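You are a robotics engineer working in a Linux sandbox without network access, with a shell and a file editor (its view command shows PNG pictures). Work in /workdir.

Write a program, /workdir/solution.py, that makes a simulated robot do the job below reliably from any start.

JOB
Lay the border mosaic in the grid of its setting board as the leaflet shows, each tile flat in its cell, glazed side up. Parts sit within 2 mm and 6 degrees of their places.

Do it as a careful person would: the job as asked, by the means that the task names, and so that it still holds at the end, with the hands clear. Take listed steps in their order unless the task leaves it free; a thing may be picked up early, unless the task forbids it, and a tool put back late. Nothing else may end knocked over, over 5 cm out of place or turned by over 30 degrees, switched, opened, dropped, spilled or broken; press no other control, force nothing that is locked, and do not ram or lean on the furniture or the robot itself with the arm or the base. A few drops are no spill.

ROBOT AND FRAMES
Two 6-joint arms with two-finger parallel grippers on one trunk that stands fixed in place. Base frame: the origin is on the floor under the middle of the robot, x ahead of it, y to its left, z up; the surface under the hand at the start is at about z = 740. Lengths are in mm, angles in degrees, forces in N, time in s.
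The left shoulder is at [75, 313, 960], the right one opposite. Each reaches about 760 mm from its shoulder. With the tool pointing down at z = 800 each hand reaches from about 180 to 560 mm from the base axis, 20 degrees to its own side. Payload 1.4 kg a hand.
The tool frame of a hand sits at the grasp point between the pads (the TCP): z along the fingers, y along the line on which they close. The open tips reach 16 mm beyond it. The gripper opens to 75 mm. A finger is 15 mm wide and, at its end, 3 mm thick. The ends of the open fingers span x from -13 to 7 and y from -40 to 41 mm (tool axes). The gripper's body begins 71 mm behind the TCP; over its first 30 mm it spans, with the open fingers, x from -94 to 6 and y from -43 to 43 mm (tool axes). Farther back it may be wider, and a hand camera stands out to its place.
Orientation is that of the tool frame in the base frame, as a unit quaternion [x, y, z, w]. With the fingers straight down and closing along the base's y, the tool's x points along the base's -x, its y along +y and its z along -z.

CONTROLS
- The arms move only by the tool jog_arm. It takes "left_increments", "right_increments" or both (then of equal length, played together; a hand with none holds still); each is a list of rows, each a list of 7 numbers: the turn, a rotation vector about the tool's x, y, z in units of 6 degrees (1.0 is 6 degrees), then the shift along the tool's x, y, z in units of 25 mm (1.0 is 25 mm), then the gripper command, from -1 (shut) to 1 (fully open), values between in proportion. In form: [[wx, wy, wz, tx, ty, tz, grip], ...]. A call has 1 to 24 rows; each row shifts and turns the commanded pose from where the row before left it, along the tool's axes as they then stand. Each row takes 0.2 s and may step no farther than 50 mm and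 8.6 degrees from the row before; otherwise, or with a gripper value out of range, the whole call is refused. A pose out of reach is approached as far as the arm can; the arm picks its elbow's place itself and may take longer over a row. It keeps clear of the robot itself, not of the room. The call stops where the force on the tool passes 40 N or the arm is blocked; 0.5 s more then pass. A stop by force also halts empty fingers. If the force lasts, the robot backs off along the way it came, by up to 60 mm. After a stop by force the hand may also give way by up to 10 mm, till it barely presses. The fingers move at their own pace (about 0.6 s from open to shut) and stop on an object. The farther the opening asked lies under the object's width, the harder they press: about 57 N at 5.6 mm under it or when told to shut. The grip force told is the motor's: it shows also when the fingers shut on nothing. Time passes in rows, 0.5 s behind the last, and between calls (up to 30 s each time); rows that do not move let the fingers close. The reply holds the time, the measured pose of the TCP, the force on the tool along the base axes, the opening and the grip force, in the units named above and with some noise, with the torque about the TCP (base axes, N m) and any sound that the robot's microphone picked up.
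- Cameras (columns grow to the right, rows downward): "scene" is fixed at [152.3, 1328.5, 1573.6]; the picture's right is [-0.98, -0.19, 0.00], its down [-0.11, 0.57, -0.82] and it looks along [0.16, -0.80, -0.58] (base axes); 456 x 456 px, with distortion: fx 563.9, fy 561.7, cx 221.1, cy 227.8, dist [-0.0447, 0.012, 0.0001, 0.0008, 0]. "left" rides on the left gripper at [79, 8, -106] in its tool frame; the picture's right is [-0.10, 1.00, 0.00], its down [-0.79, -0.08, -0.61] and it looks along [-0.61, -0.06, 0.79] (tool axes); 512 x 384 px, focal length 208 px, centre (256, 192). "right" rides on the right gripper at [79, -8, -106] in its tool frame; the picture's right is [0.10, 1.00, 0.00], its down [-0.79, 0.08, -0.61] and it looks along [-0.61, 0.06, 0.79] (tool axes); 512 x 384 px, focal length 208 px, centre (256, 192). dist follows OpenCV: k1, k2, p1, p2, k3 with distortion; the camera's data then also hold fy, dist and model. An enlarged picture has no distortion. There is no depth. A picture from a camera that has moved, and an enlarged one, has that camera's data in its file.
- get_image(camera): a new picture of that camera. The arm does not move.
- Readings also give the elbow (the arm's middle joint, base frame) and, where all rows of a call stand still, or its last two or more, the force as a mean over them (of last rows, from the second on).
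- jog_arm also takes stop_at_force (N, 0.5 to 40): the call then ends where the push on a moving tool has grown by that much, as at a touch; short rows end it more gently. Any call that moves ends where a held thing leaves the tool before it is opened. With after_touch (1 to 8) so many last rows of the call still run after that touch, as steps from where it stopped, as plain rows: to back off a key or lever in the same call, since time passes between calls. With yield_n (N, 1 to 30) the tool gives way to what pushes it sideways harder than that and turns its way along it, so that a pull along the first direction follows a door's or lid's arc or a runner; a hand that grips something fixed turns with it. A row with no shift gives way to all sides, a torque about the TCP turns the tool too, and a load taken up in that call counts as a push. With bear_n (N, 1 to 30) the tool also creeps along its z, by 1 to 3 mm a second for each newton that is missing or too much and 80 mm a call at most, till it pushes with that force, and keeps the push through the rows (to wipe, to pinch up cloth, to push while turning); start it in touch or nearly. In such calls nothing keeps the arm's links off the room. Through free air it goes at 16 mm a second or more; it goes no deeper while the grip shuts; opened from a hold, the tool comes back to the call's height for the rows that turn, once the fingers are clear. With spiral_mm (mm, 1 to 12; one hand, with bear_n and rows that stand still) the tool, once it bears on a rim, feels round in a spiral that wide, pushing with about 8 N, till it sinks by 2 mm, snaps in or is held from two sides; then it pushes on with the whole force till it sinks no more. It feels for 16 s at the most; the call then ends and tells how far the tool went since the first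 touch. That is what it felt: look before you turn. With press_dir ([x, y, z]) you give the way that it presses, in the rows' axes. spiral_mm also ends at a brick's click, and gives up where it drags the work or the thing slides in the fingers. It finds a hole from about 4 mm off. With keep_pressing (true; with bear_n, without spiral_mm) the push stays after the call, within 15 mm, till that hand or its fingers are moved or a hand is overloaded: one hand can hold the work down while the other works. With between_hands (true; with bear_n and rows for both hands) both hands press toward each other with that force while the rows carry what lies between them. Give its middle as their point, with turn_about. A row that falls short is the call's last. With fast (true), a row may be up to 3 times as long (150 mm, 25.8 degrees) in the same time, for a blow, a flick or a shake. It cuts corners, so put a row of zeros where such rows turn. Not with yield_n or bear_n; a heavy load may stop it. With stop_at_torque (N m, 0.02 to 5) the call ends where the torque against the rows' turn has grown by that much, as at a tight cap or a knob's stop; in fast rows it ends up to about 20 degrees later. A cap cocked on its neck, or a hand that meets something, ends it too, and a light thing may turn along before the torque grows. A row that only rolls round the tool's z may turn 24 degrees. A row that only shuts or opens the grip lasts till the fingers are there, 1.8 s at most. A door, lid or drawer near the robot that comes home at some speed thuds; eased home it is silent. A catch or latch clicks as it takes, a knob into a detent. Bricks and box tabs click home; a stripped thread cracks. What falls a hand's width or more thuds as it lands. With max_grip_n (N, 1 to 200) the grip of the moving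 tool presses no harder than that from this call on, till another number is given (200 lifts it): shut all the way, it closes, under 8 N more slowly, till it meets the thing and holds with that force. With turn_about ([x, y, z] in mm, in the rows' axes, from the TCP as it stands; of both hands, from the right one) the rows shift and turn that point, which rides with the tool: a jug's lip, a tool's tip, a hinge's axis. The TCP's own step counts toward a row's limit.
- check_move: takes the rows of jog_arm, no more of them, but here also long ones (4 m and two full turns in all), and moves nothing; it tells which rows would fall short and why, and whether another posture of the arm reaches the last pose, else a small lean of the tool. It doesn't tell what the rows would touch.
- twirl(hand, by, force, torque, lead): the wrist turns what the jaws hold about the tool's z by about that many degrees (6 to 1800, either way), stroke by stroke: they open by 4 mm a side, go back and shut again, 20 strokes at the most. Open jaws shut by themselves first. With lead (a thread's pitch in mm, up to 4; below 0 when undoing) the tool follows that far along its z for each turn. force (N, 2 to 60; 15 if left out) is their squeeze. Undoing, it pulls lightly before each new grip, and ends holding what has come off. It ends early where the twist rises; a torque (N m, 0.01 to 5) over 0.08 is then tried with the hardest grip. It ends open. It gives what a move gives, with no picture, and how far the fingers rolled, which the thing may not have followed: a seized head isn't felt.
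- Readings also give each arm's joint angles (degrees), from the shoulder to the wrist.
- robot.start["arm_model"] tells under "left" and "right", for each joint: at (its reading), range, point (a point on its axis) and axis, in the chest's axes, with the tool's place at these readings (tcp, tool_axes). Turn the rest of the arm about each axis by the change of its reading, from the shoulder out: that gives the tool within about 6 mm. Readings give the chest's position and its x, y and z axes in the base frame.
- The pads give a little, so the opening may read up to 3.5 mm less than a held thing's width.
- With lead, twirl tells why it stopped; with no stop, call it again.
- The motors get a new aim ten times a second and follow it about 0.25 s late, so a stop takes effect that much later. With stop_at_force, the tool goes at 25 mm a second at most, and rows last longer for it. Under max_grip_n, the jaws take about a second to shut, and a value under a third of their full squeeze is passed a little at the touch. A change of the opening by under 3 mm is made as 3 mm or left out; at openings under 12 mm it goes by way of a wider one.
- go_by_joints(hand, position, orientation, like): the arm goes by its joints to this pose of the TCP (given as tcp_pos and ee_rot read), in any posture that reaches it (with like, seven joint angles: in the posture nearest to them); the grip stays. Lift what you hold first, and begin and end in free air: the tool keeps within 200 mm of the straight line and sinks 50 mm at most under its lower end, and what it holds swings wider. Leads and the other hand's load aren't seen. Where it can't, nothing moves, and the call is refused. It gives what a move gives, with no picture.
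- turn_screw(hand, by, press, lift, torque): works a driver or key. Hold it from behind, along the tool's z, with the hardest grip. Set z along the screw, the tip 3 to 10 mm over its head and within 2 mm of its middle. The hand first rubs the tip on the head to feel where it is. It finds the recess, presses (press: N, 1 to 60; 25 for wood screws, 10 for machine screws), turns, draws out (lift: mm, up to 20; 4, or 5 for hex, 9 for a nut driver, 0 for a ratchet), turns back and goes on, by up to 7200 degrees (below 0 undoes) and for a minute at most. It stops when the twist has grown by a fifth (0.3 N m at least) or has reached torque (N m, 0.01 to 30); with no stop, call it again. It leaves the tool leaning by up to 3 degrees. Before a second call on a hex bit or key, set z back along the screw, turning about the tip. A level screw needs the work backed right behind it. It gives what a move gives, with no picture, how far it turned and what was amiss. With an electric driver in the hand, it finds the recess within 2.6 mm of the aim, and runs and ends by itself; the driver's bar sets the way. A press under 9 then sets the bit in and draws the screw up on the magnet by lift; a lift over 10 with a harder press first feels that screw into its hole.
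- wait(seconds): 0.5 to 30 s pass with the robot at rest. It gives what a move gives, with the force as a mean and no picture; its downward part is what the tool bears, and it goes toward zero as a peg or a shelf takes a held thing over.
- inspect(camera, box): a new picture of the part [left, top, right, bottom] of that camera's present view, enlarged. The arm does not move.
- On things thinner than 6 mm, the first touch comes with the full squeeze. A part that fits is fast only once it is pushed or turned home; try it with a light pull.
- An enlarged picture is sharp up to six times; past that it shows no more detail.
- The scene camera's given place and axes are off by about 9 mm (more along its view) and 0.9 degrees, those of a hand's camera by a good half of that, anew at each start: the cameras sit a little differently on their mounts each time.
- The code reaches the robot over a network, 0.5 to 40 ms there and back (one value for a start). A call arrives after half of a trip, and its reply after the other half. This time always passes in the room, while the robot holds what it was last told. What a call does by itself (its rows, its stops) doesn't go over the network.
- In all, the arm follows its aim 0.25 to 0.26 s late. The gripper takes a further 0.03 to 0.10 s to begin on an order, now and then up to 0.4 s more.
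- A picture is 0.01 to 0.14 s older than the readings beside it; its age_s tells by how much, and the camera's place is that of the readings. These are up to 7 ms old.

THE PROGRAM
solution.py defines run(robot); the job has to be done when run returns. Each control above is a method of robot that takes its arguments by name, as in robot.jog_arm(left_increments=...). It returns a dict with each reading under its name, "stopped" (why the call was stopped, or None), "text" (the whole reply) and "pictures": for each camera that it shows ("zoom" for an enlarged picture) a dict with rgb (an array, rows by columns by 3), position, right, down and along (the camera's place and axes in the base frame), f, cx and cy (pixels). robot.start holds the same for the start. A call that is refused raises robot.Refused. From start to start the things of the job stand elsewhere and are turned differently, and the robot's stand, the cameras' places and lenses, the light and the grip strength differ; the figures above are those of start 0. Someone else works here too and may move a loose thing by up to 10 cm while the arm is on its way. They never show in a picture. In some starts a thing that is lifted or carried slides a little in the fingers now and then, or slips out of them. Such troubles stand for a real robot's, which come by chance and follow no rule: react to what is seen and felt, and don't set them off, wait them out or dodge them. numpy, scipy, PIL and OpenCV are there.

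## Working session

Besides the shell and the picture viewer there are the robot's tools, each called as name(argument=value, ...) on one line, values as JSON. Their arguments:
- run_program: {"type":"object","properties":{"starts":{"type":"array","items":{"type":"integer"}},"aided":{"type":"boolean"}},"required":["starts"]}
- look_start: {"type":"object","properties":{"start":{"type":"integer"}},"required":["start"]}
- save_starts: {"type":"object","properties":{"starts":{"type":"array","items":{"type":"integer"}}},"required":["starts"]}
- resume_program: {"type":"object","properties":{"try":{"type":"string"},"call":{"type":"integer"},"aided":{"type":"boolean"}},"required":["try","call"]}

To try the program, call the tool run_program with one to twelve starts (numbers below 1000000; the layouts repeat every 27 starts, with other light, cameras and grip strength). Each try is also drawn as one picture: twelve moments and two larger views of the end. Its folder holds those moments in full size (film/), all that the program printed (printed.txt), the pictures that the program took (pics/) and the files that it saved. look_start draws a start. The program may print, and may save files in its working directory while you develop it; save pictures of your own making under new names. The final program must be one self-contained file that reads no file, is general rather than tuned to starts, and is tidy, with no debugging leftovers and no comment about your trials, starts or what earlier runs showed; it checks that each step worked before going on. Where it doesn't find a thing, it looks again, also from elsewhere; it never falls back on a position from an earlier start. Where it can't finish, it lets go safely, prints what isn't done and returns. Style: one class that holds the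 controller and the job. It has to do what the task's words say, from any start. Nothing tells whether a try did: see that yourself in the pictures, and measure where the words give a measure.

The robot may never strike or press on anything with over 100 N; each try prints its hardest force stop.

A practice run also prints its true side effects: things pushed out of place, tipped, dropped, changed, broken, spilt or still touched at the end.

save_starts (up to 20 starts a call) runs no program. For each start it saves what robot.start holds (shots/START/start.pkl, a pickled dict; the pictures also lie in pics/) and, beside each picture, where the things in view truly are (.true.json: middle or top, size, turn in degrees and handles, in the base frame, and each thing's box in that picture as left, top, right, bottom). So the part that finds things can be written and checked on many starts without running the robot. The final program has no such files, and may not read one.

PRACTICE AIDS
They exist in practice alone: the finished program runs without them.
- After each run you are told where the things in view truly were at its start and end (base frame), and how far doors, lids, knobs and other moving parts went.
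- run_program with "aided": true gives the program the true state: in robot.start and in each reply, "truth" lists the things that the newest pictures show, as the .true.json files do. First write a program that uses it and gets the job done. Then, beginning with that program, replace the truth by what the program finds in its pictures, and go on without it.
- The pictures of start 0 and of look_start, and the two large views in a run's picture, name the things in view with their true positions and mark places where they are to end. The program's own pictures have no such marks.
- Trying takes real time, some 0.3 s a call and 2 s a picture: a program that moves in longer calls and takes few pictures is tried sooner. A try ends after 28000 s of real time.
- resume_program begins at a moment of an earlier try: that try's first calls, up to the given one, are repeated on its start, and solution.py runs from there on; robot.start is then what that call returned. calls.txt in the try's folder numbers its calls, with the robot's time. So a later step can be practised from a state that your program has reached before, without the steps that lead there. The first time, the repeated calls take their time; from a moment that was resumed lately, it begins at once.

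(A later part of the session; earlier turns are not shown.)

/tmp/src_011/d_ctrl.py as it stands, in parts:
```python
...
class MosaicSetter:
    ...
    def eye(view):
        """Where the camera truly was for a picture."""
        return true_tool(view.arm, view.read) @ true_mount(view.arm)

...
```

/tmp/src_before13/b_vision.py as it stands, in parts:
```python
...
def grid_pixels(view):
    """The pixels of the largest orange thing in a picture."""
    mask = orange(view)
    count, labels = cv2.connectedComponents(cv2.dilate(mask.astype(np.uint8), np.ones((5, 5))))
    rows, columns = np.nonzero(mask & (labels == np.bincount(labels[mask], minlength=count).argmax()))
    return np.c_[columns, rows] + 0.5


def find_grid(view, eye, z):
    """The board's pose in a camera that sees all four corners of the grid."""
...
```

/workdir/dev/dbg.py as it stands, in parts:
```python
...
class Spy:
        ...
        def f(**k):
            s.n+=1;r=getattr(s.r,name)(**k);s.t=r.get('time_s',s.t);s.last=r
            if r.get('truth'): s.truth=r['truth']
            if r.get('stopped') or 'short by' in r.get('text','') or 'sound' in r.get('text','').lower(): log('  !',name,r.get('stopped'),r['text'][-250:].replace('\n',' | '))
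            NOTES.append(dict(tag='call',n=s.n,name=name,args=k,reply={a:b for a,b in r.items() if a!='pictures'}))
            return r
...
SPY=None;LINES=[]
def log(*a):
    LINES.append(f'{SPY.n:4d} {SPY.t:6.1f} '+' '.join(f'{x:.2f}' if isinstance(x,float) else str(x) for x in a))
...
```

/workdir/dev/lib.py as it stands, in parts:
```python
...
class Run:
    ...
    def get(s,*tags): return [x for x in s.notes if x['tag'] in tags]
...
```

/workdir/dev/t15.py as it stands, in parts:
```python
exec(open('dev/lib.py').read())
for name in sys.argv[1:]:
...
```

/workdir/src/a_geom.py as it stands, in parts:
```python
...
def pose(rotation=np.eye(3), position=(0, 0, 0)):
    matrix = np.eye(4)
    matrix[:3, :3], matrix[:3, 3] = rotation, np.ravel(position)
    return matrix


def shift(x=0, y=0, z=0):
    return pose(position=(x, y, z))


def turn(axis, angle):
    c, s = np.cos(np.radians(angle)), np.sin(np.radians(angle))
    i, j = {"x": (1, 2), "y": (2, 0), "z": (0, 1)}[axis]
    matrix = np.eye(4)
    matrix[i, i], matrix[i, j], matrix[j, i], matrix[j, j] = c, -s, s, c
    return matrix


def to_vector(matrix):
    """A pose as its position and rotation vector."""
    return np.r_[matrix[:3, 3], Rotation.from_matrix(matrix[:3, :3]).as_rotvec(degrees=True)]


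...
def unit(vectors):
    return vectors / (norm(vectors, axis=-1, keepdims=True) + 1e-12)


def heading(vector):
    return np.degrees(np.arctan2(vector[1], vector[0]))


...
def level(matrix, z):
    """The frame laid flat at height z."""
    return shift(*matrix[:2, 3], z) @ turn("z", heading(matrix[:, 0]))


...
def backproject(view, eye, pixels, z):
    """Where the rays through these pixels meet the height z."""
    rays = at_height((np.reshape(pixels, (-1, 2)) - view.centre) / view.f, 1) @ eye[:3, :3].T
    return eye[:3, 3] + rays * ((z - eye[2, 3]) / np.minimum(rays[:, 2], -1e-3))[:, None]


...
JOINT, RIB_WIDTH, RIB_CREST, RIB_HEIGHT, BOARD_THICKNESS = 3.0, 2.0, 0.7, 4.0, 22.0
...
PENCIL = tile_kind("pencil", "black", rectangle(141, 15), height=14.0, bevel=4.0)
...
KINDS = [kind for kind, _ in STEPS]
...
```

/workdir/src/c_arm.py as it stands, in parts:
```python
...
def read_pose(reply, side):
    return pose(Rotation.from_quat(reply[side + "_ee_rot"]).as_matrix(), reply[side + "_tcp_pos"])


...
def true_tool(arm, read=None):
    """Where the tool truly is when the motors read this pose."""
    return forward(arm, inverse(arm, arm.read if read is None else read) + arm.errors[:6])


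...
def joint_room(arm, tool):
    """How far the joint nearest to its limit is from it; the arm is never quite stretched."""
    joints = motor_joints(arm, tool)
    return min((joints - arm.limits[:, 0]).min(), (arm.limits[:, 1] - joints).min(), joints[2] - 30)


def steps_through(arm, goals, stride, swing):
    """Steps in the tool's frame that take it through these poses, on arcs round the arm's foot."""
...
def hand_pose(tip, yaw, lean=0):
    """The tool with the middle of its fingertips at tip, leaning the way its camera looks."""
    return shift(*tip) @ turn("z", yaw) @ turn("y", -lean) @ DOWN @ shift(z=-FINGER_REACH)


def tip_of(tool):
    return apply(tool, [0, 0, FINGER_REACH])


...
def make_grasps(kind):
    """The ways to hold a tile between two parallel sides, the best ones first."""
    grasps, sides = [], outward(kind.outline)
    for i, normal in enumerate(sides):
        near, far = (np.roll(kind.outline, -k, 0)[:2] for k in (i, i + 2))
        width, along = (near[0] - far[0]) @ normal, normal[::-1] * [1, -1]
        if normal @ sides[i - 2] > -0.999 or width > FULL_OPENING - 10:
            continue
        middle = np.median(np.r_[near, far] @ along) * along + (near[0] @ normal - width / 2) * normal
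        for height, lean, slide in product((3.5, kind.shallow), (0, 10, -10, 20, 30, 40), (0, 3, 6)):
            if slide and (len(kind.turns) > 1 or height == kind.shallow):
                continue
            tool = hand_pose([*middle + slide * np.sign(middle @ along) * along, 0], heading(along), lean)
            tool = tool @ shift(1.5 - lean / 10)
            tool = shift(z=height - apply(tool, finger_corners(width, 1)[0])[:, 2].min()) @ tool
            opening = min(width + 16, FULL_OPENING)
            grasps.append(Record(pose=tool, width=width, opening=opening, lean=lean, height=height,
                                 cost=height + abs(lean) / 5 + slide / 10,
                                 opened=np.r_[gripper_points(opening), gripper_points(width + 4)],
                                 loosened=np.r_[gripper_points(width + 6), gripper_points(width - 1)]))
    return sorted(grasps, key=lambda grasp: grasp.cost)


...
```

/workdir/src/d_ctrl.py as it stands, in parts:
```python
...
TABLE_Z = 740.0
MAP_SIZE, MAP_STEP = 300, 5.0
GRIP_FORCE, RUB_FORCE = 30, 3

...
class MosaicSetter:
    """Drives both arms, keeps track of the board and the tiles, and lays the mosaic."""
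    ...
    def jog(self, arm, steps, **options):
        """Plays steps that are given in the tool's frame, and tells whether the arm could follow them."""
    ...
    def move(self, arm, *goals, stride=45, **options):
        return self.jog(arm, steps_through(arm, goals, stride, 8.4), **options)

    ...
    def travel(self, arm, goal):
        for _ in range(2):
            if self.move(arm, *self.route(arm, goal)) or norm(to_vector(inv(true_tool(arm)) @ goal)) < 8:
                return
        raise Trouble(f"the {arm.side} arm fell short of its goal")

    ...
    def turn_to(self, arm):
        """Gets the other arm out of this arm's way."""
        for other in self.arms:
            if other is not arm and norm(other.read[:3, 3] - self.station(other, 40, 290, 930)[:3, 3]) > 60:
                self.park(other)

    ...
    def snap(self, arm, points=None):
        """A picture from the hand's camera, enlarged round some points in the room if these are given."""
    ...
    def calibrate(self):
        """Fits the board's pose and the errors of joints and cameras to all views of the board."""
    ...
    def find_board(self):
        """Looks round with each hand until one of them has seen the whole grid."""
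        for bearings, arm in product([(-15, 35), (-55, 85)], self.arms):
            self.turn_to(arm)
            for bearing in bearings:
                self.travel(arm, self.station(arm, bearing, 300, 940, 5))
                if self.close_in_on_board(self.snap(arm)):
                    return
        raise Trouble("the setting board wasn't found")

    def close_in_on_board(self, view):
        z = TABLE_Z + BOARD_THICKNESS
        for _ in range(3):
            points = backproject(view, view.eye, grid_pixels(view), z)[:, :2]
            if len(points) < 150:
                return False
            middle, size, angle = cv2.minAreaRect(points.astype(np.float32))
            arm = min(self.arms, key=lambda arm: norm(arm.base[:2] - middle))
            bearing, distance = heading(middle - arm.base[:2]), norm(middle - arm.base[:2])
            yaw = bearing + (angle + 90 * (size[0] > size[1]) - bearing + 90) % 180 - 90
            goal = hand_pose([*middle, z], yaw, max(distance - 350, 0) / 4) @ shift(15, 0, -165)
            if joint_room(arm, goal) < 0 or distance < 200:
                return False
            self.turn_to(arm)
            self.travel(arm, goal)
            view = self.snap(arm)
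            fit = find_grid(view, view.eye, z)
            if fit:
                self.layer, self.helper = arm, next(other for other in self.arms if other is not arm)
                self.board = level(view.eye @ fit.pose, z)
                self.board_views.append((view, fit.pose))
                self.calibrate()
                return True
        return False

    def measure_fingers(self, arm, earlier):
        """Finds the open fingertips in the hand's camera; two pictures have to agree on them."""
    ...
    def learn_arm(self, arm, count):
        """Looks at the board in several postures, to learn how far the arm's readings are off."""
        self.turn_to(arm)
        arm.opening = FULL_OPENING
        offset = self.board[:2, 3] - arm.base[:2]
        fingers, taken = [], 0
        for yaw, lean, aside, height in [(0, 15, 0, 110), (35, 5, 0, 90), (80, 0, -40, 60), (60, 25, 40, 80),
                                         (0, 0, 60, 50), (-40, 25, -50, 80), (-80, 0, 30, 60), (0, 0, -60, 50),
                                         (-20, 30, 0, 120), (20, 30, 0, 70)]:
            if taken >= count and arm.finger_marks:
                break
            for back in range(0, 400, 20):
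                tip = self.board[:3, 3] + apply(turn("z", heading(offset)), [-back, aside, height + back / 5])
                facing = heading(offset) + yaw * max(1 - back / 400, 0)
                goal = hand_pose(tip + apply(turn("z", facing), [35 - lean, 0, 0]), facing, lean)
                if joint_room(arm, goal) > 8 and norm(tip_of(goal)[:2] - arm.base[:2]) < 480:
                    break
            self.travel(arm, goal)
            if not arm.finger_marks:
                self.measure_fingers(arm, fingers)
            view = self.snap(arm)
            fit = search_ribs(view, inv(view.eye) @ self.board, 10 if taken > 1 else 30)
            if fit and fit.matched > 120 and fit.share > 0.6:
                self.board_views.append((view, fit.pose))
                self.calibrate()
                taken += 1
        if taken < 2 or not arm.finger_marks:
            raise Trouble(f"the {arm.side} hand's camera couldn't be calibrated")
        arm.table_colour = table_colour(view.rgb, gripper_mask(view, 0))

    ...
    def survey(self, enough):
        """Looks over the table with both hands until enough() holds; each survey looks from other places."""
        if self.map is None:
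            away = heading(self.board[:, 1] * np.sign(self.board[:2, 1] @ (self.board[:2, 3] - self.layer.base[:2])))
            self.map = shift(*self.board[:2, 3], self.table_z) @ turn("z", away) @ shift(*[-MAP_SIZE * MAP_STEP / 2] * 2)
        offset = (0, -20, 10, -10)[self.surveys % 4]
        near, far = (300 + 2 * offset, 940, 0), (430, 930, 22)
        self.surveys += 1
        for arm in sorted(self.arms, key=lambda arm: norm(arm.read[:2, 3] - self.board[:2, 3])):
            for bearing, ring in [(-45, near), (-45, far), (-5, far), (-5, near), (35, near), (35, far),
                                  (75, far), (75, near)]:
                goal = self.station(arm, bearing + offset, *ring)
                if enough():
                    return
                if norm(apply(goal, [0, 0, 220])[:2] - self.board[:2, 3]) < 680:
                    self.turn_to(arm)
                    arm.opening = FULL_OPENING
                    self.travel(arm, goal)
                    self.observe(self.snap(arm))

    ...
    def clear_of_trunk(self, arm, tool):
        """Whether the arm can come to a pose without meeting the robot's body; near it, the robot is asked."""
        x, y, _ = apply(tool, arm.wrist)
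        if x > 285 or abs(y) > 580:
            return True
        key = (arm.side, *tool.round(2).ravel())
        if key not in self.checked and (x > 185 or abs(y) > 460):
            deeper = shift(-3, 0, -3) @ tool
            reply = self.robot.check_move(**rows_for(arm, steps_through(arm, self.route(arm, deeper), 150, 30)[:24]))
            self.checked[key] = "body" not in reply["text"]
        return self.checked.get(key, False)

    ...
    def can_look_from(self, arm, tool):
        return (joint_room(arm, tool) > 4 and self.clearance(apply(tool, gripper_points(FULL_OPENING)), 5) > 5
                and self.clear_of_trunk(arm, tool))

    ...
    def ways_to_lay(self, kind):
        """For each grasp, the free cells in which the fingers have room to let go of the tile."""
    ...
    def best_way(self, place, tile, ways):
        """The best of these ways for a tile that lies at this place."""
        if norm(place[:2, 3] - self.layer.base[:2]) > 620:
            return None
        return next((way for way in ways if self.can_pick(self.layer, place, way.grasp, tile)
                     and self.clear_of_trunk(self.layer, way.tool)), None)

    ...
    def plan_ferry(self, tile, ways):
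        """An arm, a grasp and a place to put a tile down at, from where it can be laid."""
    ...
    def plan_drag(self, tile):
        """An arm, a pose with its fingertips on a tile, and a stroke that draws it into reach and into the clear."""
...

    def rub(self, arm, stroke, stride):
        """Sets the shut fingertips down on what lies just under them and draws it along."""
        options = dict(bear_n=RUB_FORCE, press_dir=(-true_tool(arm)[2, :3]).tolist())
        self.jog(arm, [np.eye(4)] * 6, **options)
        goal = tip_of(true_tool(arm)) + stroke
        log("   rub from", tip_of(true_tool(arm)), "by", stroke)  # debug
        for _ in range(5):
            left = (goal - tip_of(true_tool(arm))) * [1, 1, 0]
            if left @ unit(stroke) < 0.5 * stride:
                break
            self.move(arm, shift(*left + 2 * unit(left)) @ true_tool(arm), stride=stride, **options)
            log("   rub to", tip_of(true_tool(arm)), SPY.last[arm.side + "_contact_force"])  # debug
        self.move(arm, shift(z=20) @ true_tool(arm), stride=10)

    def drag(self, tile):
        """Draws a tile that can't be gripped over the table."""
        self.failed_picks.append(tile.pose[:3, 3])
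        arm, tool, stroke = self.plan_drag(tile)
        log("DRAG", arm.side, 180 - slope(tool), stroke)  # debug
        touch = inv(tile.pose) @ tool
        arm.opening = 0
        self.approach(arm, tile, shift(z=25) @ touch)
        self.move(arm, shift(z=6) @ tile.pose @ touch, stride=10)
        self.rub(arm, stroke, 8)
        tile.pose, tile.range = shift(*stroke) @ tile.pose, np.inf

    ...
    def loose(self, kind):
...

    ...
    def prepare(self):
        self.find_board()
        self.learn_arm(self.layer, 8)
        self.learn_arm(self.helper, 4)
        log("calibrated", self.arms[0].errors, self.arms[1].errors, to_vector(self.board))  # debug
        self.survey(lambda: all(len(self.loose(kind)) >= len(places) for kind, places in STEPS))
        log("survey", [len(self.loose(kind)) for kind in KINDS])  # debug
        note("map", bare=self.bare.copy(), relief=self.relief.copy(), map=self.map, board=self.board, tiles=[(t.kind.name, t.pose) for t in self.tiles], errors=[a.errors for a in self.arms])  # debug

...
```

View /workdir/pics/z.png

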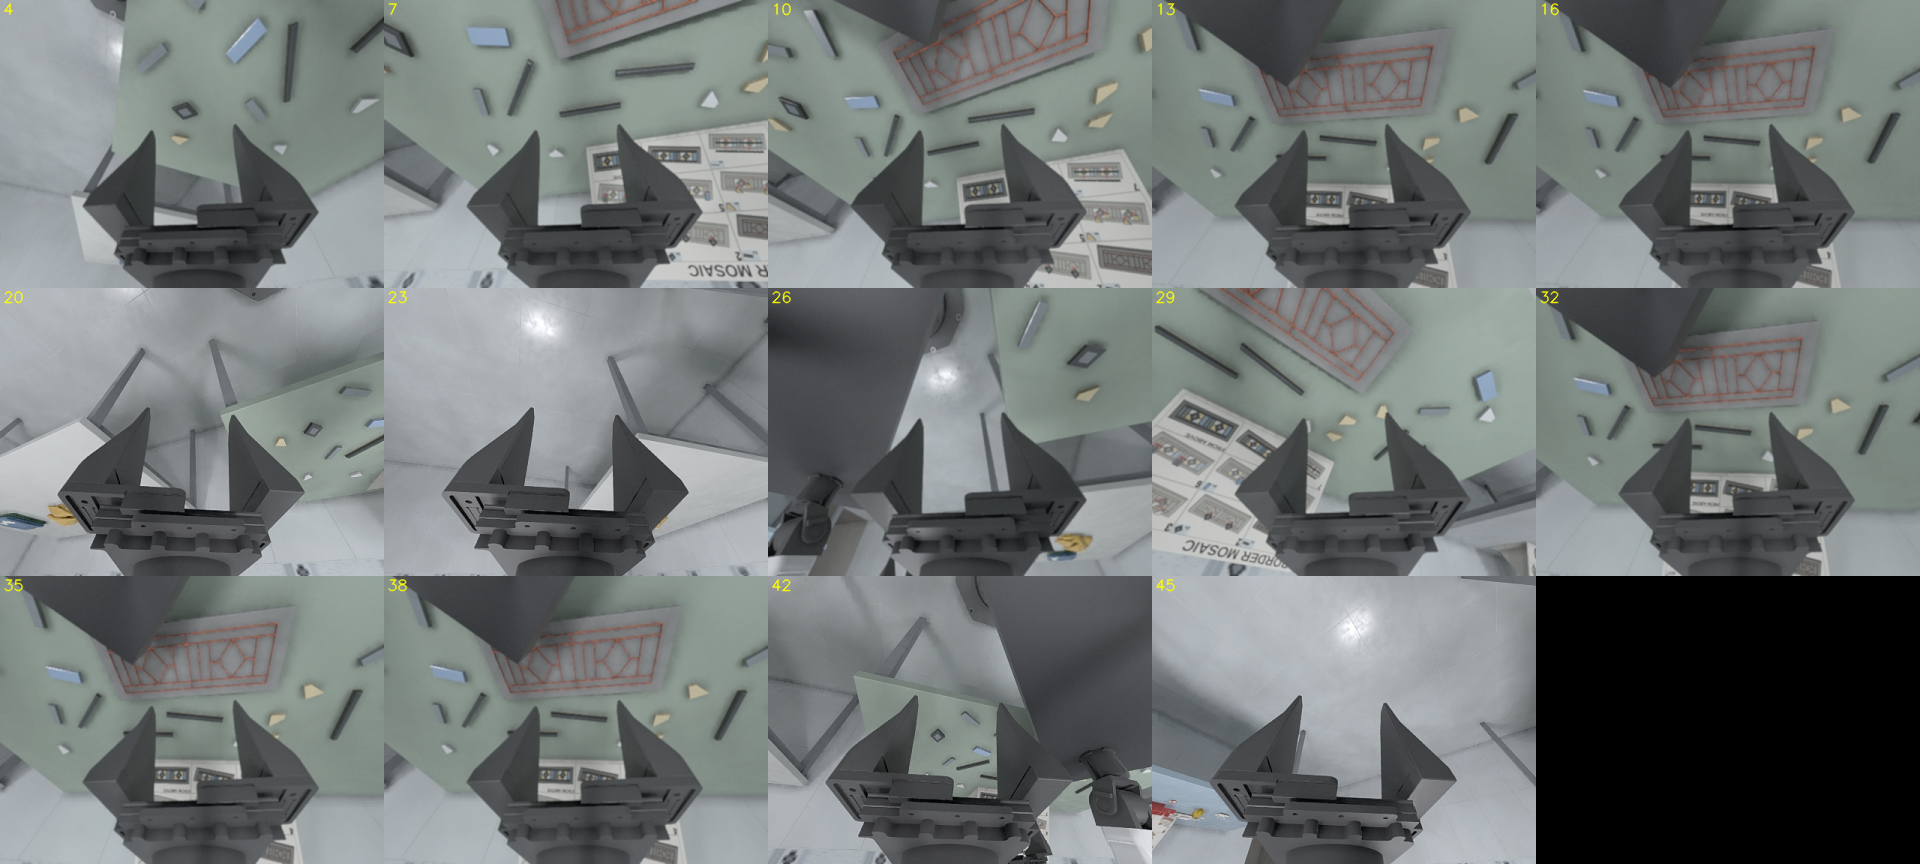

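```bash
cd /workdir; grep -A9 "DRAG" runs/015_start4/log.txt | grep -v "check_move\|ribs\|load\|locate\|gripped" | cut -c1-150 | head -75; cat > /tmp/q.py <<'E'
exec(open('dev/lib.py').read())
R=Run('015_start4')
for x in R.get('call'):
    if x['n'] in (678,679,680,681,580,581,582): print(x['n'],x['name'],{k:(v if 'incr' not in k else len(v)) for k,v in x['args'].items()},x['reply']['text'].replace('\n',' | ')[:900] if x['n'] in(679,680,581) else [x['reply'][s+'_tcp_pos'] for s in ('left','right')])
E
python3 /tmp/q.py
```

```text
 372  322.8 DRAG left 35.00 [ 34.64 -20.     0.  ]
 375  328.6    match [-1.5  1.5] 0.99 1.00
 377  331.3    rub from [205.25 193.02 751.41] by [ 34.64 -20.     0.  ]
 378  333.0    rub to [235.84 175.37 751.16] [-3.6, 2.7, 5.1]
 379  333.7    rub to [241.39 172.62 751.22] [-3.3, 2.1, 3.8]
 386  340.9 TILE white corner [242.83 173.71 -77.02] moved [-1.58  3.15] (3.5, 0, 30)
 390  344.6    match [0. 0.] 0.99 0.98
--
 576  487.8 DRAG left 20.00 [95.26 55.    0.  ]
 579  493.7    match [-3.  0.] 0.99 1.00
 581  496.6    rub from [209.28 381.49 750.77] by [95.26 55.    0.  ]
 582  499.9    rub to [294.72 430.52 739.58] [-2.2, -4.0, 2.9]
 583  500.8    rub to [304.99 437.04 739.44] [-4.4, -2.8, 2.2]
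 587  505.5 TILE yellow corner [ 227.8   459.8  -137.23] moved [-75.14  23.31] None
 588  505.5 DRAG left 0.00 [75.  0.  0.]
 591  509.4    match [-3.   1.5] 0.93 1.00
 593  512.3    rub from [224.92 461.37 751.05] by [75.  0.  0.]
 594  515.0    rub to [294.95 461.71 749.37] [-3.4, -0.6, 4.7]
 595  515.8    rub to [301.13 461.15 749.56] [-1.9, -1.2, 2.9]
 599  521.1 TILE yellow corner [ 290.24  464.82 -131.21] moved [-9.56  3.52] (3.5, 10, 30)
 602  523.5    match [-1.5 -1.5] 1.00 1.00
--
 674  581.2 DRAG right 0.00 [110.   0.   0.]
 677  586.9    match [-3.  0.] 0.90 0.96
 679  589.6    rub from [ 230.63 -241.1   754.09] by [110.   0.   0.]
 680  593.1    rub to [ 343.79 -240.65  742.98] [-1.3, -0.6, 1.0]
 689  603.4 TILE yellow corner [ 215.51  387.1  -179.37] moved [-2.21 -0.33] None
 690  603.4 DRAG left 20.00 [77.78 77.78  0.  ]
 693  609.1    match [-1.5 -1.5] 0.96 1.00
 695  612.1    rub from [213.77 385.36 750.38] by [77.78 77.78  0.  ]
 696  615.6    rub to [284.51 457.72 740.01] [-2.2, -2.5, 2.1]
 697  616.5    rub to [289.17 462.36 739.94] [-3.4, -2.4, 2.9]
 702  621.2 DRAG left 20.00 [110.   0.   0.]
 705  625.6    match [-1.5 -1.5] 0.97 1.00
 707  628.3    rub from [218.59 394.6  751.22] by [110.   0.   0.]
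 708  631.9    rub to [318.78 394.72 749.72] [-2.9, 0.1, 4.0]
 709  632.8    rub to [337.26 396.12 746.08] [-2.3, -0.9, 0.6]
 714  638.5 TILE yellow corner [ 321.22  393.87 -173.35] moved [-7.91 -0.1 ] (6.5, -10, 30)
 718  642.0    match [-4.5 -1.5] 1.00 0.99
--
 765  688.0 DRAG right 0.00 [110.   0.   0.]
 768  693.4    match [-3.  0.] 0.86 0.88
 770  696.2    rub from [ 229.61 -244.    752.68] by [110.   0.   0.]
 771  699.8    rub to [ 342.41 -243.38  741.44] [-2.8, 0.7, 1.2]
 799  731.7 DRAG right 0.00 [110.   0.   0.]
 803  738.2    match [-1.5  0. ] 0.94 1.00
 805  741.1    rub from [ 231.51 -244.48  752.36] by [110.   0.   0.]
 806  744.7    rub to [ 344.67 -243.51  741.47] [-2.2, 1.1, 0.8]
 845  791.0 DRAG right 0.00 [110.   0.   0.]
 849  797.3    match [-1.5  0. ] 0.86 0.90
 851  800.2    rub from [ 230.94 -244.85  753.11] by [110.   0.   0.]
 852  803.8    rub to [ 343.52 -243.32  741.24] [-1.4, 0.3, 0.6]
 881  837.3 DRAG right 0.00 [110.   0.   0.]
 885  843.6    match [-1.5 -1.5] 0.94 0.98
 887  846.5    rub from [ 231.92 -243.25  753.15] by [110.   0.   0.]
 888  850.0    rub to [ 345.16 -242.38  741.14] [-2.9, 0.9, 2.4]
 908  873.1 DRAG right 0.00 [110.   0.   0.]
 911  878.5    match [-1.5  0. ] 0.93 0.99
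 913  881.5    rub from [ 230.07 -243.93  753.2 ] by [110.   0.   0.]
 914  885.0    rub to [ 343.59 -243.55  741.56] [-2.9, 0.2, 0.3]
 943  917.9 DRAG right 0.00 [110.   0.   0.]
 946  923.5    match [-3.  -1.5] 0.92 0.99
 948  926.4    rub from [ 228.29 -245.75  752.74] by [110.   0.   0.]
 949  929.9    rub to [ 341.19 -243.89  742.04] [-1.4, 1.1, -1.0]
 988  976.8 DRAG right 0.00 [110.   0.   0.]
 991  982.3    match [-1.5  0. ] 0.94 1.00
 993  985.2    rub from [ 230.54 -242.9   752.78] by [110.   0.   0.]
 994  988.8    rub to [ 343.16 -242.42  741.41] [-2.3, 0.8, 1.7]
1022 1020.7 DRAG right 0.00 [110.   0.   0.]
1025 1026.0    match [-3.  0.] 0.94 0.99
1027 1028.7    rub from [ 230.45 -244.97  753.34] by [110.   0.   0.]
1028 1032.2    rub to [ 343.28 -244.03  741.46] [-1.6, 0.3, 0.8]
1049 1055.1 DRAG right 0.00 [110.   0.   0.]
1052 1060.4    match [-3.  0.] 0.87 0.94
1054 1063.3    rub from [ 228.18 -243.29  753.39] by [110.   0.   0.]
580 jog_arm {'left_increments': 3} [[212.5, 386.4, 775.1], [292.0, -481.5, 950.2]]
581 jog_arm {'left_increments': 6, 'bear_n': 3, 'press_dir': [0.0019674113044118808, 0.3408789558465551, 0.9401051360107131]} time_s: 496.6 | left_tcp_pos: [212.5, 386.5, 768.1] | left_ee_rot: [0.459, 0.872, -0.142, -0.093] | left_contact_force: [-0.6, -1.0, 4.7] | left_mean force: [0.08, -0.51, 3.23] | left_moment: [-0.01, -0.08, 0.01] | left_width: 0.0 | left_grasp_force: 39.3 | left_joint angles: [-18.8, 22.9, 0.0, 137.1, 39.1, 86.6, -75.0] | left_elbow: [176.0, 340.1, 1202.9] | right_tcp_pos: [292.0, -481.5, 950.2] | right_ee_rot: [0.369, 0.928, 0.034, 0.031] | right_contact_force: [0.2, 0.5, -0.3] | right_mean force: [-0.03, -0.2, -0.16] | right_moment: [0.01, 0.03, -0.03] | right_width: 40.5 | right_grasp_force: 0.1 | right_joint angles: [-41.1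, 12.8, 0.0, 97.0, 68.2, 85.2, 2.3] | right_elbow: [118.9, -350.9, 1216.9] | left joints allow a turn about the tool's z of: [40.0, -180.0] | chest position: [-0.2, -0.2, 960.0] | chest axes: [[1.0, 0.0, 0.0], [0.0, 1.0, 0.0001], [0.0, -0.0001, 1.0]]
582 jog_arm {'left_increments': 14, 'bear_n': 3, 'press_dir': [0.0019674113044118808, 0.3408789558465551, 0.9401051360107131]} [[297.6, 437.2, 757.1], [292.0, -481.5, 950.2]]
678 jog_arm {'right_increments': 2} [[279.8, 489.1, 944.0], [239.0, -229.6, 779.2]]
679 jog_arm {'right_increments': 6, 'bear_n': 3, 'press_dir': [0.003411520517178489, -0.003102689233336987, 0.9999893673671146]} time_s: 589.6 | left_tcp_pos: [279.8, 489.0, 944.0] | left_ee_rot: [-0.391, 0.92, 0.004, 0.003] | left_contact_force: [0.9, 0.5, 0.6] | left_mean force: [0.86, 0.51, -0.29] | left_moment: [0.01, 0.0, 0.03] | left_width: 74.8 | left_grasp_force: 0.0 | left_joint angles: [-41.3, 13.4, 0.0, 97.6, 68.4, 90.3, 4.9] | left_elbow: [121.0, 353.9, 1216.9] | right_tcp_pos: [238.3, -229.3, 775.2] | right_ee_rot: [0.608, 0.792, 0.044, -0.013] | right_contact_force: [-0.1, -1.0, 0.6] | right_mean force: [-0.49, -0.67, 1.57] | right_moment: [-0.03, 0.04, -0.01] | right_width: 0.0 | right_grasp_force: 38.7 | right_joint angles: [4.4, 5.2, 0.0, 155.5, 17.0, 85.2, 79.4] | right_elbow: [103.9, -297.1, 1222.9] | right joints allow a turn about the tool's z of: [30.0, -180.0] | chest position: [-0.2, -0.1, 960.0] | chest axes: [[1.0, 0.0, 0.0], [0.0, 1.0, 0.0], [0.0, 0.0, 1.0]]
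680 jog_arm {'right_increments': 15, 'bear_n': 3, 'press_dir': [0.003411520517178489, -0.003102689233336987, 0.9999893673671146]} time_s: 593.1 | left_tcp_pos: [279.8, 489.0, 944.0] | left_ee_rot: [-0.391, 0.92, 0.004, 0.003] | left_contact_force: [1.2, 0.1, -0.1] | left_moment: [0.02, 0.03, 0.0] | left_width: 74.8 | left_grasp_force: 0.1 | left_joint angles: [-41.3, 13.4, 0.0, 97.6, 68.5, 90.3, 4.9] | left_elbow: [121.0, 353.9, 1216.9] | right_tcp_pos: [352.2, -231.0, 765.4] | right_ee_rot: [0.61, 0.791, 0.045, -0.011] | right_contact_force: [-1.3, -0.6, 1.0] | right_moment: [0.0, -0.04, -0.04] | right_width: 0.0 | right_grasp_force: 38.6 | right_joint angles: [2.5, 25.9, 0.0, 128.7, 23.0, 85.3, 77.8] | right_elbow: [194.9, -294.0, 1197.0] | right joints allow a turn about the tool's z of: [30.0, -210.0] | chest position: [-0.2, -0.1, 960.0] | chest axes: [[1.0, 0.0, 0.0], [0.0, 1.0, 0.0], [0.0, 0.0, 1.0]]
681 jog_arm {'right_increments': 2} [[279.8, 489.0, 944.1], [350.1, -230.6, 784.4]]
```

```bash
cd /workdir; cat > dev/ed.py <<'E'
import re
class F:
    def __init__(s,p): s.p=p;s.s=open(p).read()
    def __enter__(s): return s
    def __exit__(s,t,*a):
        if t is None: open(s.p,'w').write(s.s)
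    def swap(s,name,new):
        m=re.search(r'^    def %s\(.*?(?=^    def |^    @property|^    # ---|\Z)'%name,s.s,re.S|re.M);assert m,name
        s.s=s.s[:m.start()]+(new.strip('\n')+'\n\n' if new.strip() else '')+s.s[m.end():]
    def func(s,name,new):
        m=re.search(r'^def %s\(.*?(?=^def |^[A-Z#]|\Z)'%name,s.s,re.S|re.M);assert m,name
        s.s=s.s[:m.start()]+(new.strip('\n')+'\n\n\n' if new.strip() else '')+s.s[m.end():]
    def rep(s,a,b):
        assert s.s.count(a)==1,(a,s.s.count(a));s.s=s.s.replace(a,b)
E
python3 - <<'E'
exec(open('dev/ed.py').read())
with F('src/d_ctrl.py') as f:
    f.rep("GRIP_FORCE, RUB_FORCE = 30, 3","GRIP_FORCE, RUB_FORCE = 30, 4")
    f.swap('rub','''
    def rub(self, arm, stroke, stride):
        """Sets the shut fingertips down on what lies just under them and draws it along."""
        options = dict(bear_n=RUB_FORCE, press_dir=(-true_tool(arm)[2, :3]).tolist(), keep_pressing=True)
        for _ in range(4):
            before = arm.read[2, 3]
            self.jog(arm, [np.eye(4)] * 8, **options)
            log("   touch", tip_of(true_tool(arm)), SPY.last[arm.side + "_contact_force"])  # debug
            if abs(before - arm.read[2, 3]) < 0.5:
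                break
        goal = tip_of(true_tool(arm)) + stroke
        for _ in range(5):
            left = (goal - tip_of(true_tool(arm))) * [1, 1, 0]
            if left @ unit(stroke) < 0.5 * stride:
                break
            steps = steps_through(arm, [shift(*left + 2 * unit(left)) @ true_tool(arm)], stride, 8)
            self.jog(arm, [np.eye(4)] * 2 + steps, **options)
            log("   rub to", tip_of(true_tool(arm)), SPY.last[arm.side + "_contact_force"])  # debug
        self.move(arm, shift(z=20) @ true_tool(arm), stride=10)
        log("   lifted", tip_of(true_tool(arm)))  # debug
''')
    f.rep("self.rub(arm, stroke, 8)","self.rub(arm, stroke, 6)")
    f.swap('close_in_on_board','''
    def close_in_on_board(self, view):
        z = TABLE_Z + BOARD_THICKNESS
        for lean in (0, 0, -15, -30, -40, 15):
            points = backproject(view, view.eye, grid_pixels(view), z)[:, :2]
            if len(points) < 150:
                return False
            middle, size, angle = cv2.minAreaRect(points.astype(np.float32))
            arm = min(self.arms, key=lambda arm: norm(arm.base[:2] - middle))
            bearing, distance = heading(middle - arm.base[:2]), norm(middle - arm.base[:2])
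            yaw = bearing + (angle + 90 * (size[0] > size[1]) - bearing + 90) % 180 - 90
            goal = hand_pose([*middle, z], yaw, lean + max(distance - 350, 0) / 4) @ shift(15, 0, -165)
            if joint_room(arm, goal) < 0 or not self.clear_of_trunk(arm, goal):
                continue
            self.turn_to(arm)
            self.travel(arm, goal)
            view = self.snap(arm)
            fit = find_grid(view, view.eye, z)
            if fit:
                self.layer, self.helper = arm, next(other for other in self.arms if other is not arm)
                self.board = level(view.eye @ fit.pose, z)
                self.board_views.append((view, fit.pose))
                self.calibrate()
                return True
        return False
''')
    f.rep('''        if key not in self.checked and (x > 185 or abs(y) > 460):''','''        if key not in self.checked and (x > 185 or abs(y) > 460 or tool[2, 3] > 850):''')
    f.rep('''                if joint_room(arm, goal) > 8 and norm(tip_of(goal)[:2] - arm.base[:2]) < 480:
                    break
            self.travel(arm, goal)''','''                if joint_room(arm, goal) > 8 and norm(tip_of(goal)[:2] - arm.base[:2]) < 480:
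                    break
            if not self.can_look_from(arm, goal):
                continue
            self.travel(arm, goal)''')
    f.rep('''        if self.map is None:
            away = heading(self.board[:, 1] * np.sign(self.board[:2, 1] @ (self.board[:2, 3] - self.layer.base[:2])))
            self.map = shift(*self.board[:2, 3], self.table_z) @ turn("z", away) @ shift(*[-MAP_SIZE * MAP_STEP / 2] * 2)
''','')
    f.rep('''        self.find_board()
''','''        self.find_board()
        away = heading(self.board[:, 1] * np.sign(self.board[:2, 1] @ (self.board[:2, 3] - self.layer.base[:2])))
        self.map = shift(*self.board[:2, 3], self.table_z) @ turn("z", away) @ shift(*[-MAP_SIZE * MAP_STEP / 2] * 2)
''')
with F('src/c_arm.py') as f:
    f.rep('''        for height, lean, slide in product((3.5, kind.shallow), (0, 10, -10, 20, 30, 40), (0, 3, 6)):
            if slide and (len(kind.turns) > 1 or height == kind.shallow):
                continue
            tool = hand_pose([*middle + slide * np.sign(middle @ along) * along, 0], heading(along), lean)
''','''        slides = (0, 20, -20, 40, -40) if kind is PENCIL else (0,)
        if len(kind.turns) == 1:
            slides = np.sign(middle @ along) * np.array([0, 3, 6])
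        for height, lean, slide in product((3.5, kind.shallow), (0, 10, -10, 20, -20, 30, 40), slides):
            if slide and height == kind.shallow:
                continue
            tool = hand_pose([*middle + slide * along, 0], heading(along), lean)
''')
    f.rep("abs(lean) / 5 + slide / 10","abs(lean) / 5 + abs(slide) / 10")
E
cat > dev/e15.py <<'E'
def main(robot):
    m=MosaicSetter(robot);m.prepare()
    out=[f"board {to_vector(m.board)[[0,1,5]].round()} {m.layer.side} views {len(m.board_views)} n {[len(m.loose(k)) for k in KINDS]}"]
    for kind in KINDS:
        ways=m.ways_to_lay(kind);s=''
        for t in m.loose(kind):
            try:
                w=m.best_way(t.pose,t,ways)
                if w: s+='L'
                elif m.plan_ferry(t,ways): s+='F'
                else: m.plan_drag(t);s+='D'
            except Trouble as e: s+=f'X{t.pose[:2,3].round()}'
        s+=':'
        for c in m.cells:
            if c.kind is kind:
                w=next((w for w in ways if w.cell is c and m.clear_of_trunk(m.layer,w.tool)),None)
                s+=f'{w.grasp.cost:.0f},' if w else 'NONE,'
        for c in m.cells:
            if c.kind is kind: c.tile=c.pose
        m.tiles=[t for t in m.tiles if t.kind is not kind]
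        out.append(s)
    log(*out);print(*out)
E
./build.sh dev/e15.py
```

```text
(no output)
```

run_program(starts=[10,12,1,2,3,5])

```text
start 10: the program ran to its end; ended at 62 s after 59 calls; force stops 0; side effects: none; picture: runs/016_start10/film.png
truly, at the start (base frame, mm): wide bar tile middle [339.0, 313.0, 745.0], turned 27.0 degrees; lozenge tile middle [424.0, 166.0, 745.0], turned -37.0 degrees; narrow bar tile middle [479.0, 315.0, 745.0], turned 113.0 degrees; corner tile middle [548.0, 529.0, 745.0], turned 70.0 degrees; corner tile middle [624.0, 357.0, 745.0], turned -21.0 degrees; corner tile middle [32.0, 727.0, 745.0], turned -24.0 degrees; corner tile middle [125.0, 742.0, 745.0], turned -135.0 degrees; pencil tile middle [410.0, 382.0, 747.0], turned 176.0 degrees; pencil tile middle [376.0, 533.0, 747.0], turned 130.0 degrees; lozenge tile middle [-66.0, 887.0, 745.0], turned 168.0 degrees; narrow bar tile middle [303.0, 154.0, 745.0], turned -167.0 degrees; narrow bar tile middle [241.0, 246.0, 745.0], turned -63.0 degrees; corner tile middle [229.0, 740.0, 745.0], turned -159.0 degrees; corner tile middle [491.0, 122.0, 745.0], turned -72.0 degrees; corner tile middle [167.0, 780.0, 745.0], turned 21.0 degrees; pencil tile middle [246.0, 592.0, 747.0], turned -56.0 degrees
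truly, at the end (base frame, mm): wide bar tile middle [339.0, 313.0, 745.0], turned 27.0 degrees; lozenge tile middle [424.0, 166.0, 745.0], turned -37.0 degrees; narrow bar tile middle [-76.0, 743.0, 745.0], turned 82.0 degrees; narrow bar tile middle [479.0, 315.0, 745.0], turned 113.0 degrees; corner tile middle [548.0, 529.0, 745.0], turned 70.0 degrees; corner tile middle [624.0, 357.0, 745.0], turned -21.0 degrees; corner tile middle [32.0, 727.0, 745.0], turned -24.0 degrees; corner tile middle [125.0, 742.0, 745.0], turned -135.0 degrees; pencil tile middle [410.0, 382.0, 747.0], turned 176.0 degrees; pencil tile middle [376.0, 533.0, 747.0], turned 130.0 degrees; wide bar tile middle [-165.0, 699.0, 745.0], turned -153.0 degrees; lozenge tile middle [-66.0, 887.0, 745.0], turned 168.0 degrees; narrow bar tile middle [303.0, 154.0, 745.0], turned -167.0 degrees; narrow bar tile middle [241.0, 246.0, 745.0], turned -63.0 degrees; corner tile middle [-195.0, 770.0, 745.0], turned -113.0 degrees; corner tile middle [229.0, 740.0, 745.0], turned -159.0 degrees
Traceback (most recent call last):
  File "solution.py", line 1527, in run
    try: main(SPY)
         ~~~~^^^^^
  File "solution.py", line 1535, in main
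    m=MosaicSetter(robot);m.prepare()
                          ~~~~~~~~~^^
  File "solution.py", line 1460, in prepare
    self.learn_arm(self.helper, 4)
    ~~~~~~~~~~~~~~^^^^^^^^^^^^^^^^
  File "solution.py", line 977, in learn_arm
    raise Trouble(f"the {arm.side} hand's camera couldn't be calibrated")
<run_path>.Trouble: the right hand's camera couldn't be calibrated

calls 59 sim 62.3 real 65 cpu 4

start 12: the program ran to its end; ended at 92 s after 83 calls; force stops 0; side effects: none; picture: runs/016_start12/film.png
truly, at the start (base frame, mm): wide bar tile middle [350.0, 182.0, 745.0], turned 6.0 degrees; lozenge tile middle [686.0, -117.0, 745.0], turned -9.0 degrees; narrow bar tile middle [551.0, 556.0, 745.0], turned 169.0 degrees; narrow bar tile middle [421.0, -192.0, 745.0], turned -165.0 degrees; corner tile middle [358.0, -182.0, 745.0], turned 48.0 degrees; corner tile middle [462.0, -328.0, 745.0], turned 64.0 degrees; corner tile middle [470.0, 361.0, 745.0], turned -130.0 degrees; corner tile middle [694.0, 380.0, 745.0], turned 6.0 degrees; pencil tile middle [569.0, -99.0, 747.0], turned -93.0 degrees; pencil tile middle [576.0, 85.0, 747.0], turned -73.0 degrees; wide bar tile middle [530.0, 460.0, 745.0], turned -2.0 degrees; lozenge tile middle [729.0, 463.0, 745.0], turned 101.0 degrees; narrow bar tile middle [509.0, -100.0, 745.0], turned -56.0 degrees; narrow bar tile middle [487.0, -221.0, 745.0], turned -138.0 degrees; corner tile middle [368.0, 562.0, 745.0], turned 24.0 degrees; corner tile middle [348.0, 397.0, 745.0], turned -148.0 degrees
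truly, at the end (base frame, mm): wide bar tile middle [350.0, 182.0, 745.0], turned 6.0 degrees; lozenge tile middle [686.0, -117.0, 745.0], turned -9.0 degrees; narrow bar tile middle [551.0, 556.0, 745.0], turned 169.0 degrees; narrow bar tile middle [421.0, -192.0, 745.0], turned -165.0 degrees; corner tile middle [358.0, -182.0, 745.0], turned 48.0 degrees; corner tile middle [462.0, -328.0, 745.0], turned 64.0 degrees; corner tile middle [470.0, 361.0, 745.0], turned -130.0 degrees; corner tile middle [694.0, 380.0, 745.0], turned 6.0 degrees; pencil tile middle [569.0, -99.0, 747.0], turned -93.0 degrees; pencil tile middle [576.0, 85.0, 747.0], turned -73.0 degrees; wide bar tile middle [530.0, 460.0, 745.0], turned -2.0 degrees; lozenge tile middle [729.0, 463.0, 745.0], turned 101.0 degrees; narrow bar tile middle [509.0, -100.0, 745.0], turned -56.0 degrees; narrow bar tile middle [487.0, -221.0, 745.0], turned -138.0 degrees; corner tile middle [368.0, 562.0, 745.0], turned 24.0 degrees; corner tile middle [348.0, 397.0, 745.0], turned -148.0 degrees
board [473. 154. -90.] left views 13 n [2, 4, 4, 2, 4, 4] DD:4,4, FFLL:4,4,4,4, LFDL:6,6,6,6, LL:4,4, FFFF:4,4,4,6, DFFD:6,6,6,6,
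calls 83 sim 92.3 real 99 cpu 11

start 1: the program ran to its end; ended at 91 s after 92 calls; force stops 0; side effects: none; picture: runs/016_start1/film.png
truly, at the start (base frame, mm): wide bar tile middle [344.0, -124.0, 745.0], turned 112.0 degrees; lozenge tile middle [639.0, -314.0, 745.0], turned -95.0 degrees; narrow bar tile middle [527.0, 489.0, 745.0], turned -34.0 degrees; narrow bar tile middle [673.0, -88.0, 745.0], turned 177.0 degrees; corner tile middle [278.0, -188.0, 745.0], turned -6.0 degrees; corner tile middle [531.0, -260.0, 745.0], turned -54.0 degrees; corner tile middle [528.0, 390.0, 745.0], turned -111.0 degrees; corner tile middle [600.0, 654.0, 745.0], turned 102.0 degrees; pencil tile middle [445.0, -168.0, 747.0], turned -104.0 degrees; pencil tile middle [282.0, 180.0, 747.0], turned 76.0 degrees; wide bar tile middle [291.0, 370.0, 745.0], turned 166.0 degrees; lozenge tile middle [272.0, 534.0, 745.0], turned 101.0 degrees; narrow bar tile middle [453.0, -344.0, 745.0], turned 148.0 degrees; narrow bar tile middle [623.0, -34.0, 745.0], turned -170.0 degrees; corner tile middle [374.0, 536.0, 745.0], turned 42.0 degrees; corner tile middle [626.0, 450.0, 745.0], turned -130.0 degrees
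truly, at the end (base frame, mm): wide bar tile middle [344.0, -124.0, 745.0], turned 112.0 degrees; lozenge tile middle [639.0, -314.0, 745.0], turned -95.0 degrees; narrow bar tile middle [527.0, 489.0, 745.0], turned -34.0 degrees; narrow bar tile middle [673.0, -88.0, 745.0], turned 177.0 degrees; corner tile middle [531.0, -260.0, 745.0], turned -54.0 degrees; corner tile middle [528.0, 390.0, 745.0], turned -111.0 degrees; corner tile middle [600.0, 654.0, 745.0], turned 102.0 degrees; pencil tile middle [445.0, -168.0, 747.0], turned -104.0 degrees; pencil tile middle [282.0, 180.0, 747.0], turned 76.0 degrees; wide bar tile middle [291.0, 370.0, 745.0], turned 166.0 degrees; lozenge tile middle [272.0, 534.0, 745.0], turned 101.0 degrees; narrow bar tile middle [453.0, -344.0, 745.0], turned 148.0 degrees; narrow bar tile middle [623.0, -34.0, 745.0], turned -170.0 degrees; corner tile middle [374.0, 536.0, 745.0], turned 42.0 degrees; corner tile middle [626.0, 450.0, 745.0], turned -130.0 degrees; corner tile middle [528.0, -69.0, 745.0], turned 139.0 degrees
board [416. 154. -89.] left views 13 n [2, 4, 4, 2, 4, 4] FL:4,4, FFFL:4,4,4,4, FLDL:6,6,6,6, LL:4,4, FFFL:4,4,4,4, FLLL:6,6,6,6,
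calls 92 sim 88.8 real 102 cpu 11

start 2: the program ran to its end; ended at 96 s after 119 calls; force stops 0; side effects: none; picture: runs/016_start2/film.png
truly, at the start (base frame, mm): wide bar tile middle [257.0, -218.0, 745.0], turned 130.0 degrees; lozenge tile middle [236.0, 46.0, 745.0], turned 141.0 degrees; narrow bar tile middle [218.0, 565.0, 745.0], turned 22.0 degrees; narrow bar tile middle [463.0, 36.0, 745.0], turned -178.0 degrees; corner tile middle [445.0, -37.0, 745.0], turned -113.0 degrees; corner tile middle [586.0, 49.0, 745.0], turned -80.0 degrees; corner tile middle [258.0, 459.0, 745.0], turned -86.0 degrees; corner tile middle [670.0, 552.0, 745.0], turned -148.0 degrees; pencil tile middle [535.0, 261.0, 747.0], turned -100.0 degrees; pencil tile middle [635.0, -106.0, 747.0], turned -122.0 degrees; wide bar tile middle [298.0, 562.0, 745.0], turned 119.0 degrees; lozenge tile middle [462.0, 572.0, 745.0], turned 72.0 degrees; narrow bar tile middle [309.0, -23.0, 745.0], turned -96.0 degrees; narrow bar tile middle [394.0, -159.0, 745.0], turned -131.0 degrees; corner tile middle [383.0, 635.0, 745.0], turned 153.0 degrees; corner tile middle [246.0, 300.0, 745.0], turned 103.0 degrees
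truly, at the end (base frame, mm): lozenge tile middle [236.0, 46.0, 745.0], turned 141.0 degrees; narrow bar tile middle [218.0, 565.0, 745.0], turned 22.0 degrees; narrow bar tile middle [463.0, 36.0, 745.0], turned -178.0 degrees; corner tile middle [445.0, -37.0, 745.0], turned -113.0 degrees; corner tile middle [586.0, 49.0, 745.0], turned -80.0 degrees; corner tile middle [258.0, 459.0, 745.0], turned -86.0 degrees; corner tile middle [670.0, 552.0, 745.0], turned -148.0 degrees; pencil tile middle [535.0, 261.0, 747.0], turned -100.0 degrees; pencil tile middle [635.0, -106.0, 747.0], turned -122.0 degrees; wide bar tile middle [298.0, 562.0, 745.0], turned 119.0 degrees; lozenge tile middle [462.0, 572.0, 745.0], turned 72.0 degrees; narrow bar tile middle [309.0, -23.0, 745.0], turned -96.0 degrees; narrow bar tile middle [394.0, -159.0, 745.0], turned -131.0 degrees; corner tile middle [383.0, 635.0, 745.0], turned 153.0 degrees; corner tile middle [246.0, 300.0, 745.0], turned 103.0 degrees; corner tile middle [231.0, -97.0, 745.0], turned -39.0 degrees
board [347. 209. -88.] left views 13 n [2, 4, 4, 2, 4, 4] FL:4,4, FLLL:4,4,4,4, FLLF:6,6,6,6, FL:4,4, LFLL:4,4,4,4, FLLL:6,6,6,6,
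calls 119 sim 93.2 real 113 cpu 11

start 3: the program ran to its end; ended at 92 s after 101 calls; force stops 0; side effects: none; picture: runs/016_start3/film.png
truly, at the start (base frame, mm): wide bar tile middle [311.0, -100.0, 745.0], turned 130.0 degrees; lozenge tile middle [616.0, -116.0, 745.0], turned -111.0 degrees; narrow bar tile middle [718.0, 432.0, 745.0], turned 160.0 degrees; narrow bar tile middle [327.0, -209.0, 745.0], turned -35.0 degrees; corner tile middle [543.0, -127.0, 745.0], turned -165.0 degrees; corner tile middle [417.0, -331.0, 745.0], turned 83.0 degrees; corner tile middle [434.0, 367.0, 745.0], turned -119.0 degrees; corner tile middle [542.0, 304.0, 745.0], turned -6.0 degrees; pencil tile middle [568.0, 198.0, 747.0], turned -80.0 degrees; pencil tile middle [546.0, 21.0, 747.0], turned -77.0 degrees; wide bar tile middle [546.0, 441.0, 745.0], turned -148.0 degrees; lozenge tile middle [428.0, 454.0, 745.0], turned -96.0 degrees; narrow bar tile middle [403.0, -204.0, 745.0], turned -151.0 degrees; narrow bar tile middle [280.0, 6.0, 745.0], turned -67.0 degrees; corner tile middle [305.0, 616.0, 745.0], turned -87.0 degrees; corner tile middle [275.0, 417.0, 745.0], turned 31.0 degrees
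truly, at the end (base frame, mm): wide bar tile middle [311.0, -100.0, 745.0], turned 130.0 degrees; lozenge tile middle [616.0, -116.0, 745.0], turned -111.0 degrees; narrow bar tile middle [718.0, 432.0, 745.0], turned 160.0 degrees; narrow bar tile middle [327.0, -209.0, 745.0], turned -35.0 degrees; corner tile middle [543.0, -127.0, 745.0], turned -165.0 degrees; corner tile middle [417.0, -331.0, 745.0], turned 83.0 degrees; corner tile middle [434.0, 367.0, 745.0], turned -119.0 degrees; corner tile middle [542.0, 304.0, 745.0], turned -6.0 degrees; pencil tile middle [568.0, 198.0, 747.0], turned -80.0 degrees; pencil tile middle [546.0, 21.0, 747.0], turned -77.0 degrees; wide bar tile middle [546.0, 441.0, 745.0], turned -148.0 degrees; lozenge tile middle [428.0, 454.0, 745.0], turned -96.0 degrees; narrow bar tile middle [403.0, -204.0, 745.0], turned -151.0 degrees; narrow bar tile middle [280.0, 6.0, 745.0], turned -67.0 degrees; corner tile middle [305.0, 616.0, 745.0], turned -87.0 degrees; corner tile middle [275.0, 417.0, 745.0], turned 31.0 degrees
board [402. 146. -90.] left views 13 n [2, 4, 4, 2, 4, 4] FL:4,4, FFLL:4,4,4,4, LLLL:6,6,6,6, LL:4,4, FFLD:4,4,4,4, DFLD:6,6,6,6,
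calls 101 sim 89.4 real 105 cpu 11

start 5: the program ran to its end; ended at 105 s after 116 calls; force stops 0; side effects: none; picture: runs/016_start5/film.png
truly, at the start (base frame, mm): wide bar tile middle [546.0, -20.0, 745.0], turned 152.0 degrees; lozenge tile middle [375.0, -67.0, 745.0], turned -106.0 degrees; narrow bar tile middle [383.0, 722.0, 745.0], turned -2.0 degrees; narrow bar tile middle [630.0, -151.0, 745.0], turned -66.0 degrees; corner tile middle [360.0, -247.0, 745.0], turned -51.0 degrees; corner tile middle [550.0, -189.0, 745.0], turned -177.0 degrees; corner tile middle [443.0, 496.0, 745.0], turned -107.0 degrees; corner tile middle [320.0, 545.0, 745.0], turned 55.0 degrees; pencil tile middle [484.0, -69.0, 747.0], turned 103.0 degrees; pencil tile middle [469.0, 56.0, 747.0], turned -178.0 degrees; wide bar tile middle [477.0, 386.0, 745.0], turned -66.0 degrees; lozenge tile middle [504.0, 674.0, 745.0], turned 146.0 degrees; narrow bar tile middle [550.0, 258.0, 745.0], turned 31.0 degrees; narrow bar tile middle [240.0, -25.0, 745.0], turned 78.0 degrees; corner tile middle [293.0, 644.0, 745.0], turned 133.0 degrees; corner tile middle [503.0, 492.0, 745.0], turned -170.0 degrees
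truly, at the end (base frame, mm): wide bar tile middle [546.0, -20.0, 745.0], turned 152.0 degrees; narrow bar tile middle [383.0, 722.0, 745.0], turned -2.0 degrees; narrow bar tile middle [630.0, -151.0, 745.0], turned -66.0 degrees; corner tile middle [360.0, -247.0, 745.0], turned -51.0 degrees; corner tile middle [550.0, -189.0, 745.0], turned -177.0 degrees; corner tile middle [443.0, 496.0, 745.0], turned -107.0 degrees; corner tile middle [320.0, 545.0, 745.0], turned 55.0 degrees; pencil tile middle [484.0, -69.0, 747.0], turned 103.0 degrees; wide bar tile middle [477.0, 386.0, 745.0], turned -66.0 degrees; lozenge tile middle [504.0, 674.0, 745.0], turned 146.0 degrees; narrow bar tile middle [550.0, 258.0, 745.0], turned 31.0 degrees; narrow bar tile middle [240.0, -25.0, 745.0], turned 78.0 degrees; corner tile middle [293.0, 644.0, 745.0], turned 133.0 degrees; corner tile middle [503.0, 492.0, 745.0], turned -170.0 degrees; corner tile middle [233.0, 480.0, 745.0], turned -21.0 degrees; pencil tile middle [583.0, 414.0, 747.0], turned 92.0 degrees
board [337. 257. -88.] left views 13 n [2, 4, 4, 2, 4, 4] LF:4,4, FFLL:4,4,4,4, DLLL:6,6,6,6, FL:4,4, FFLL:4,4,4,4, LFLL:6,6,6,6,
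calls 116 sim 102.6 real 117 cpu 11
```

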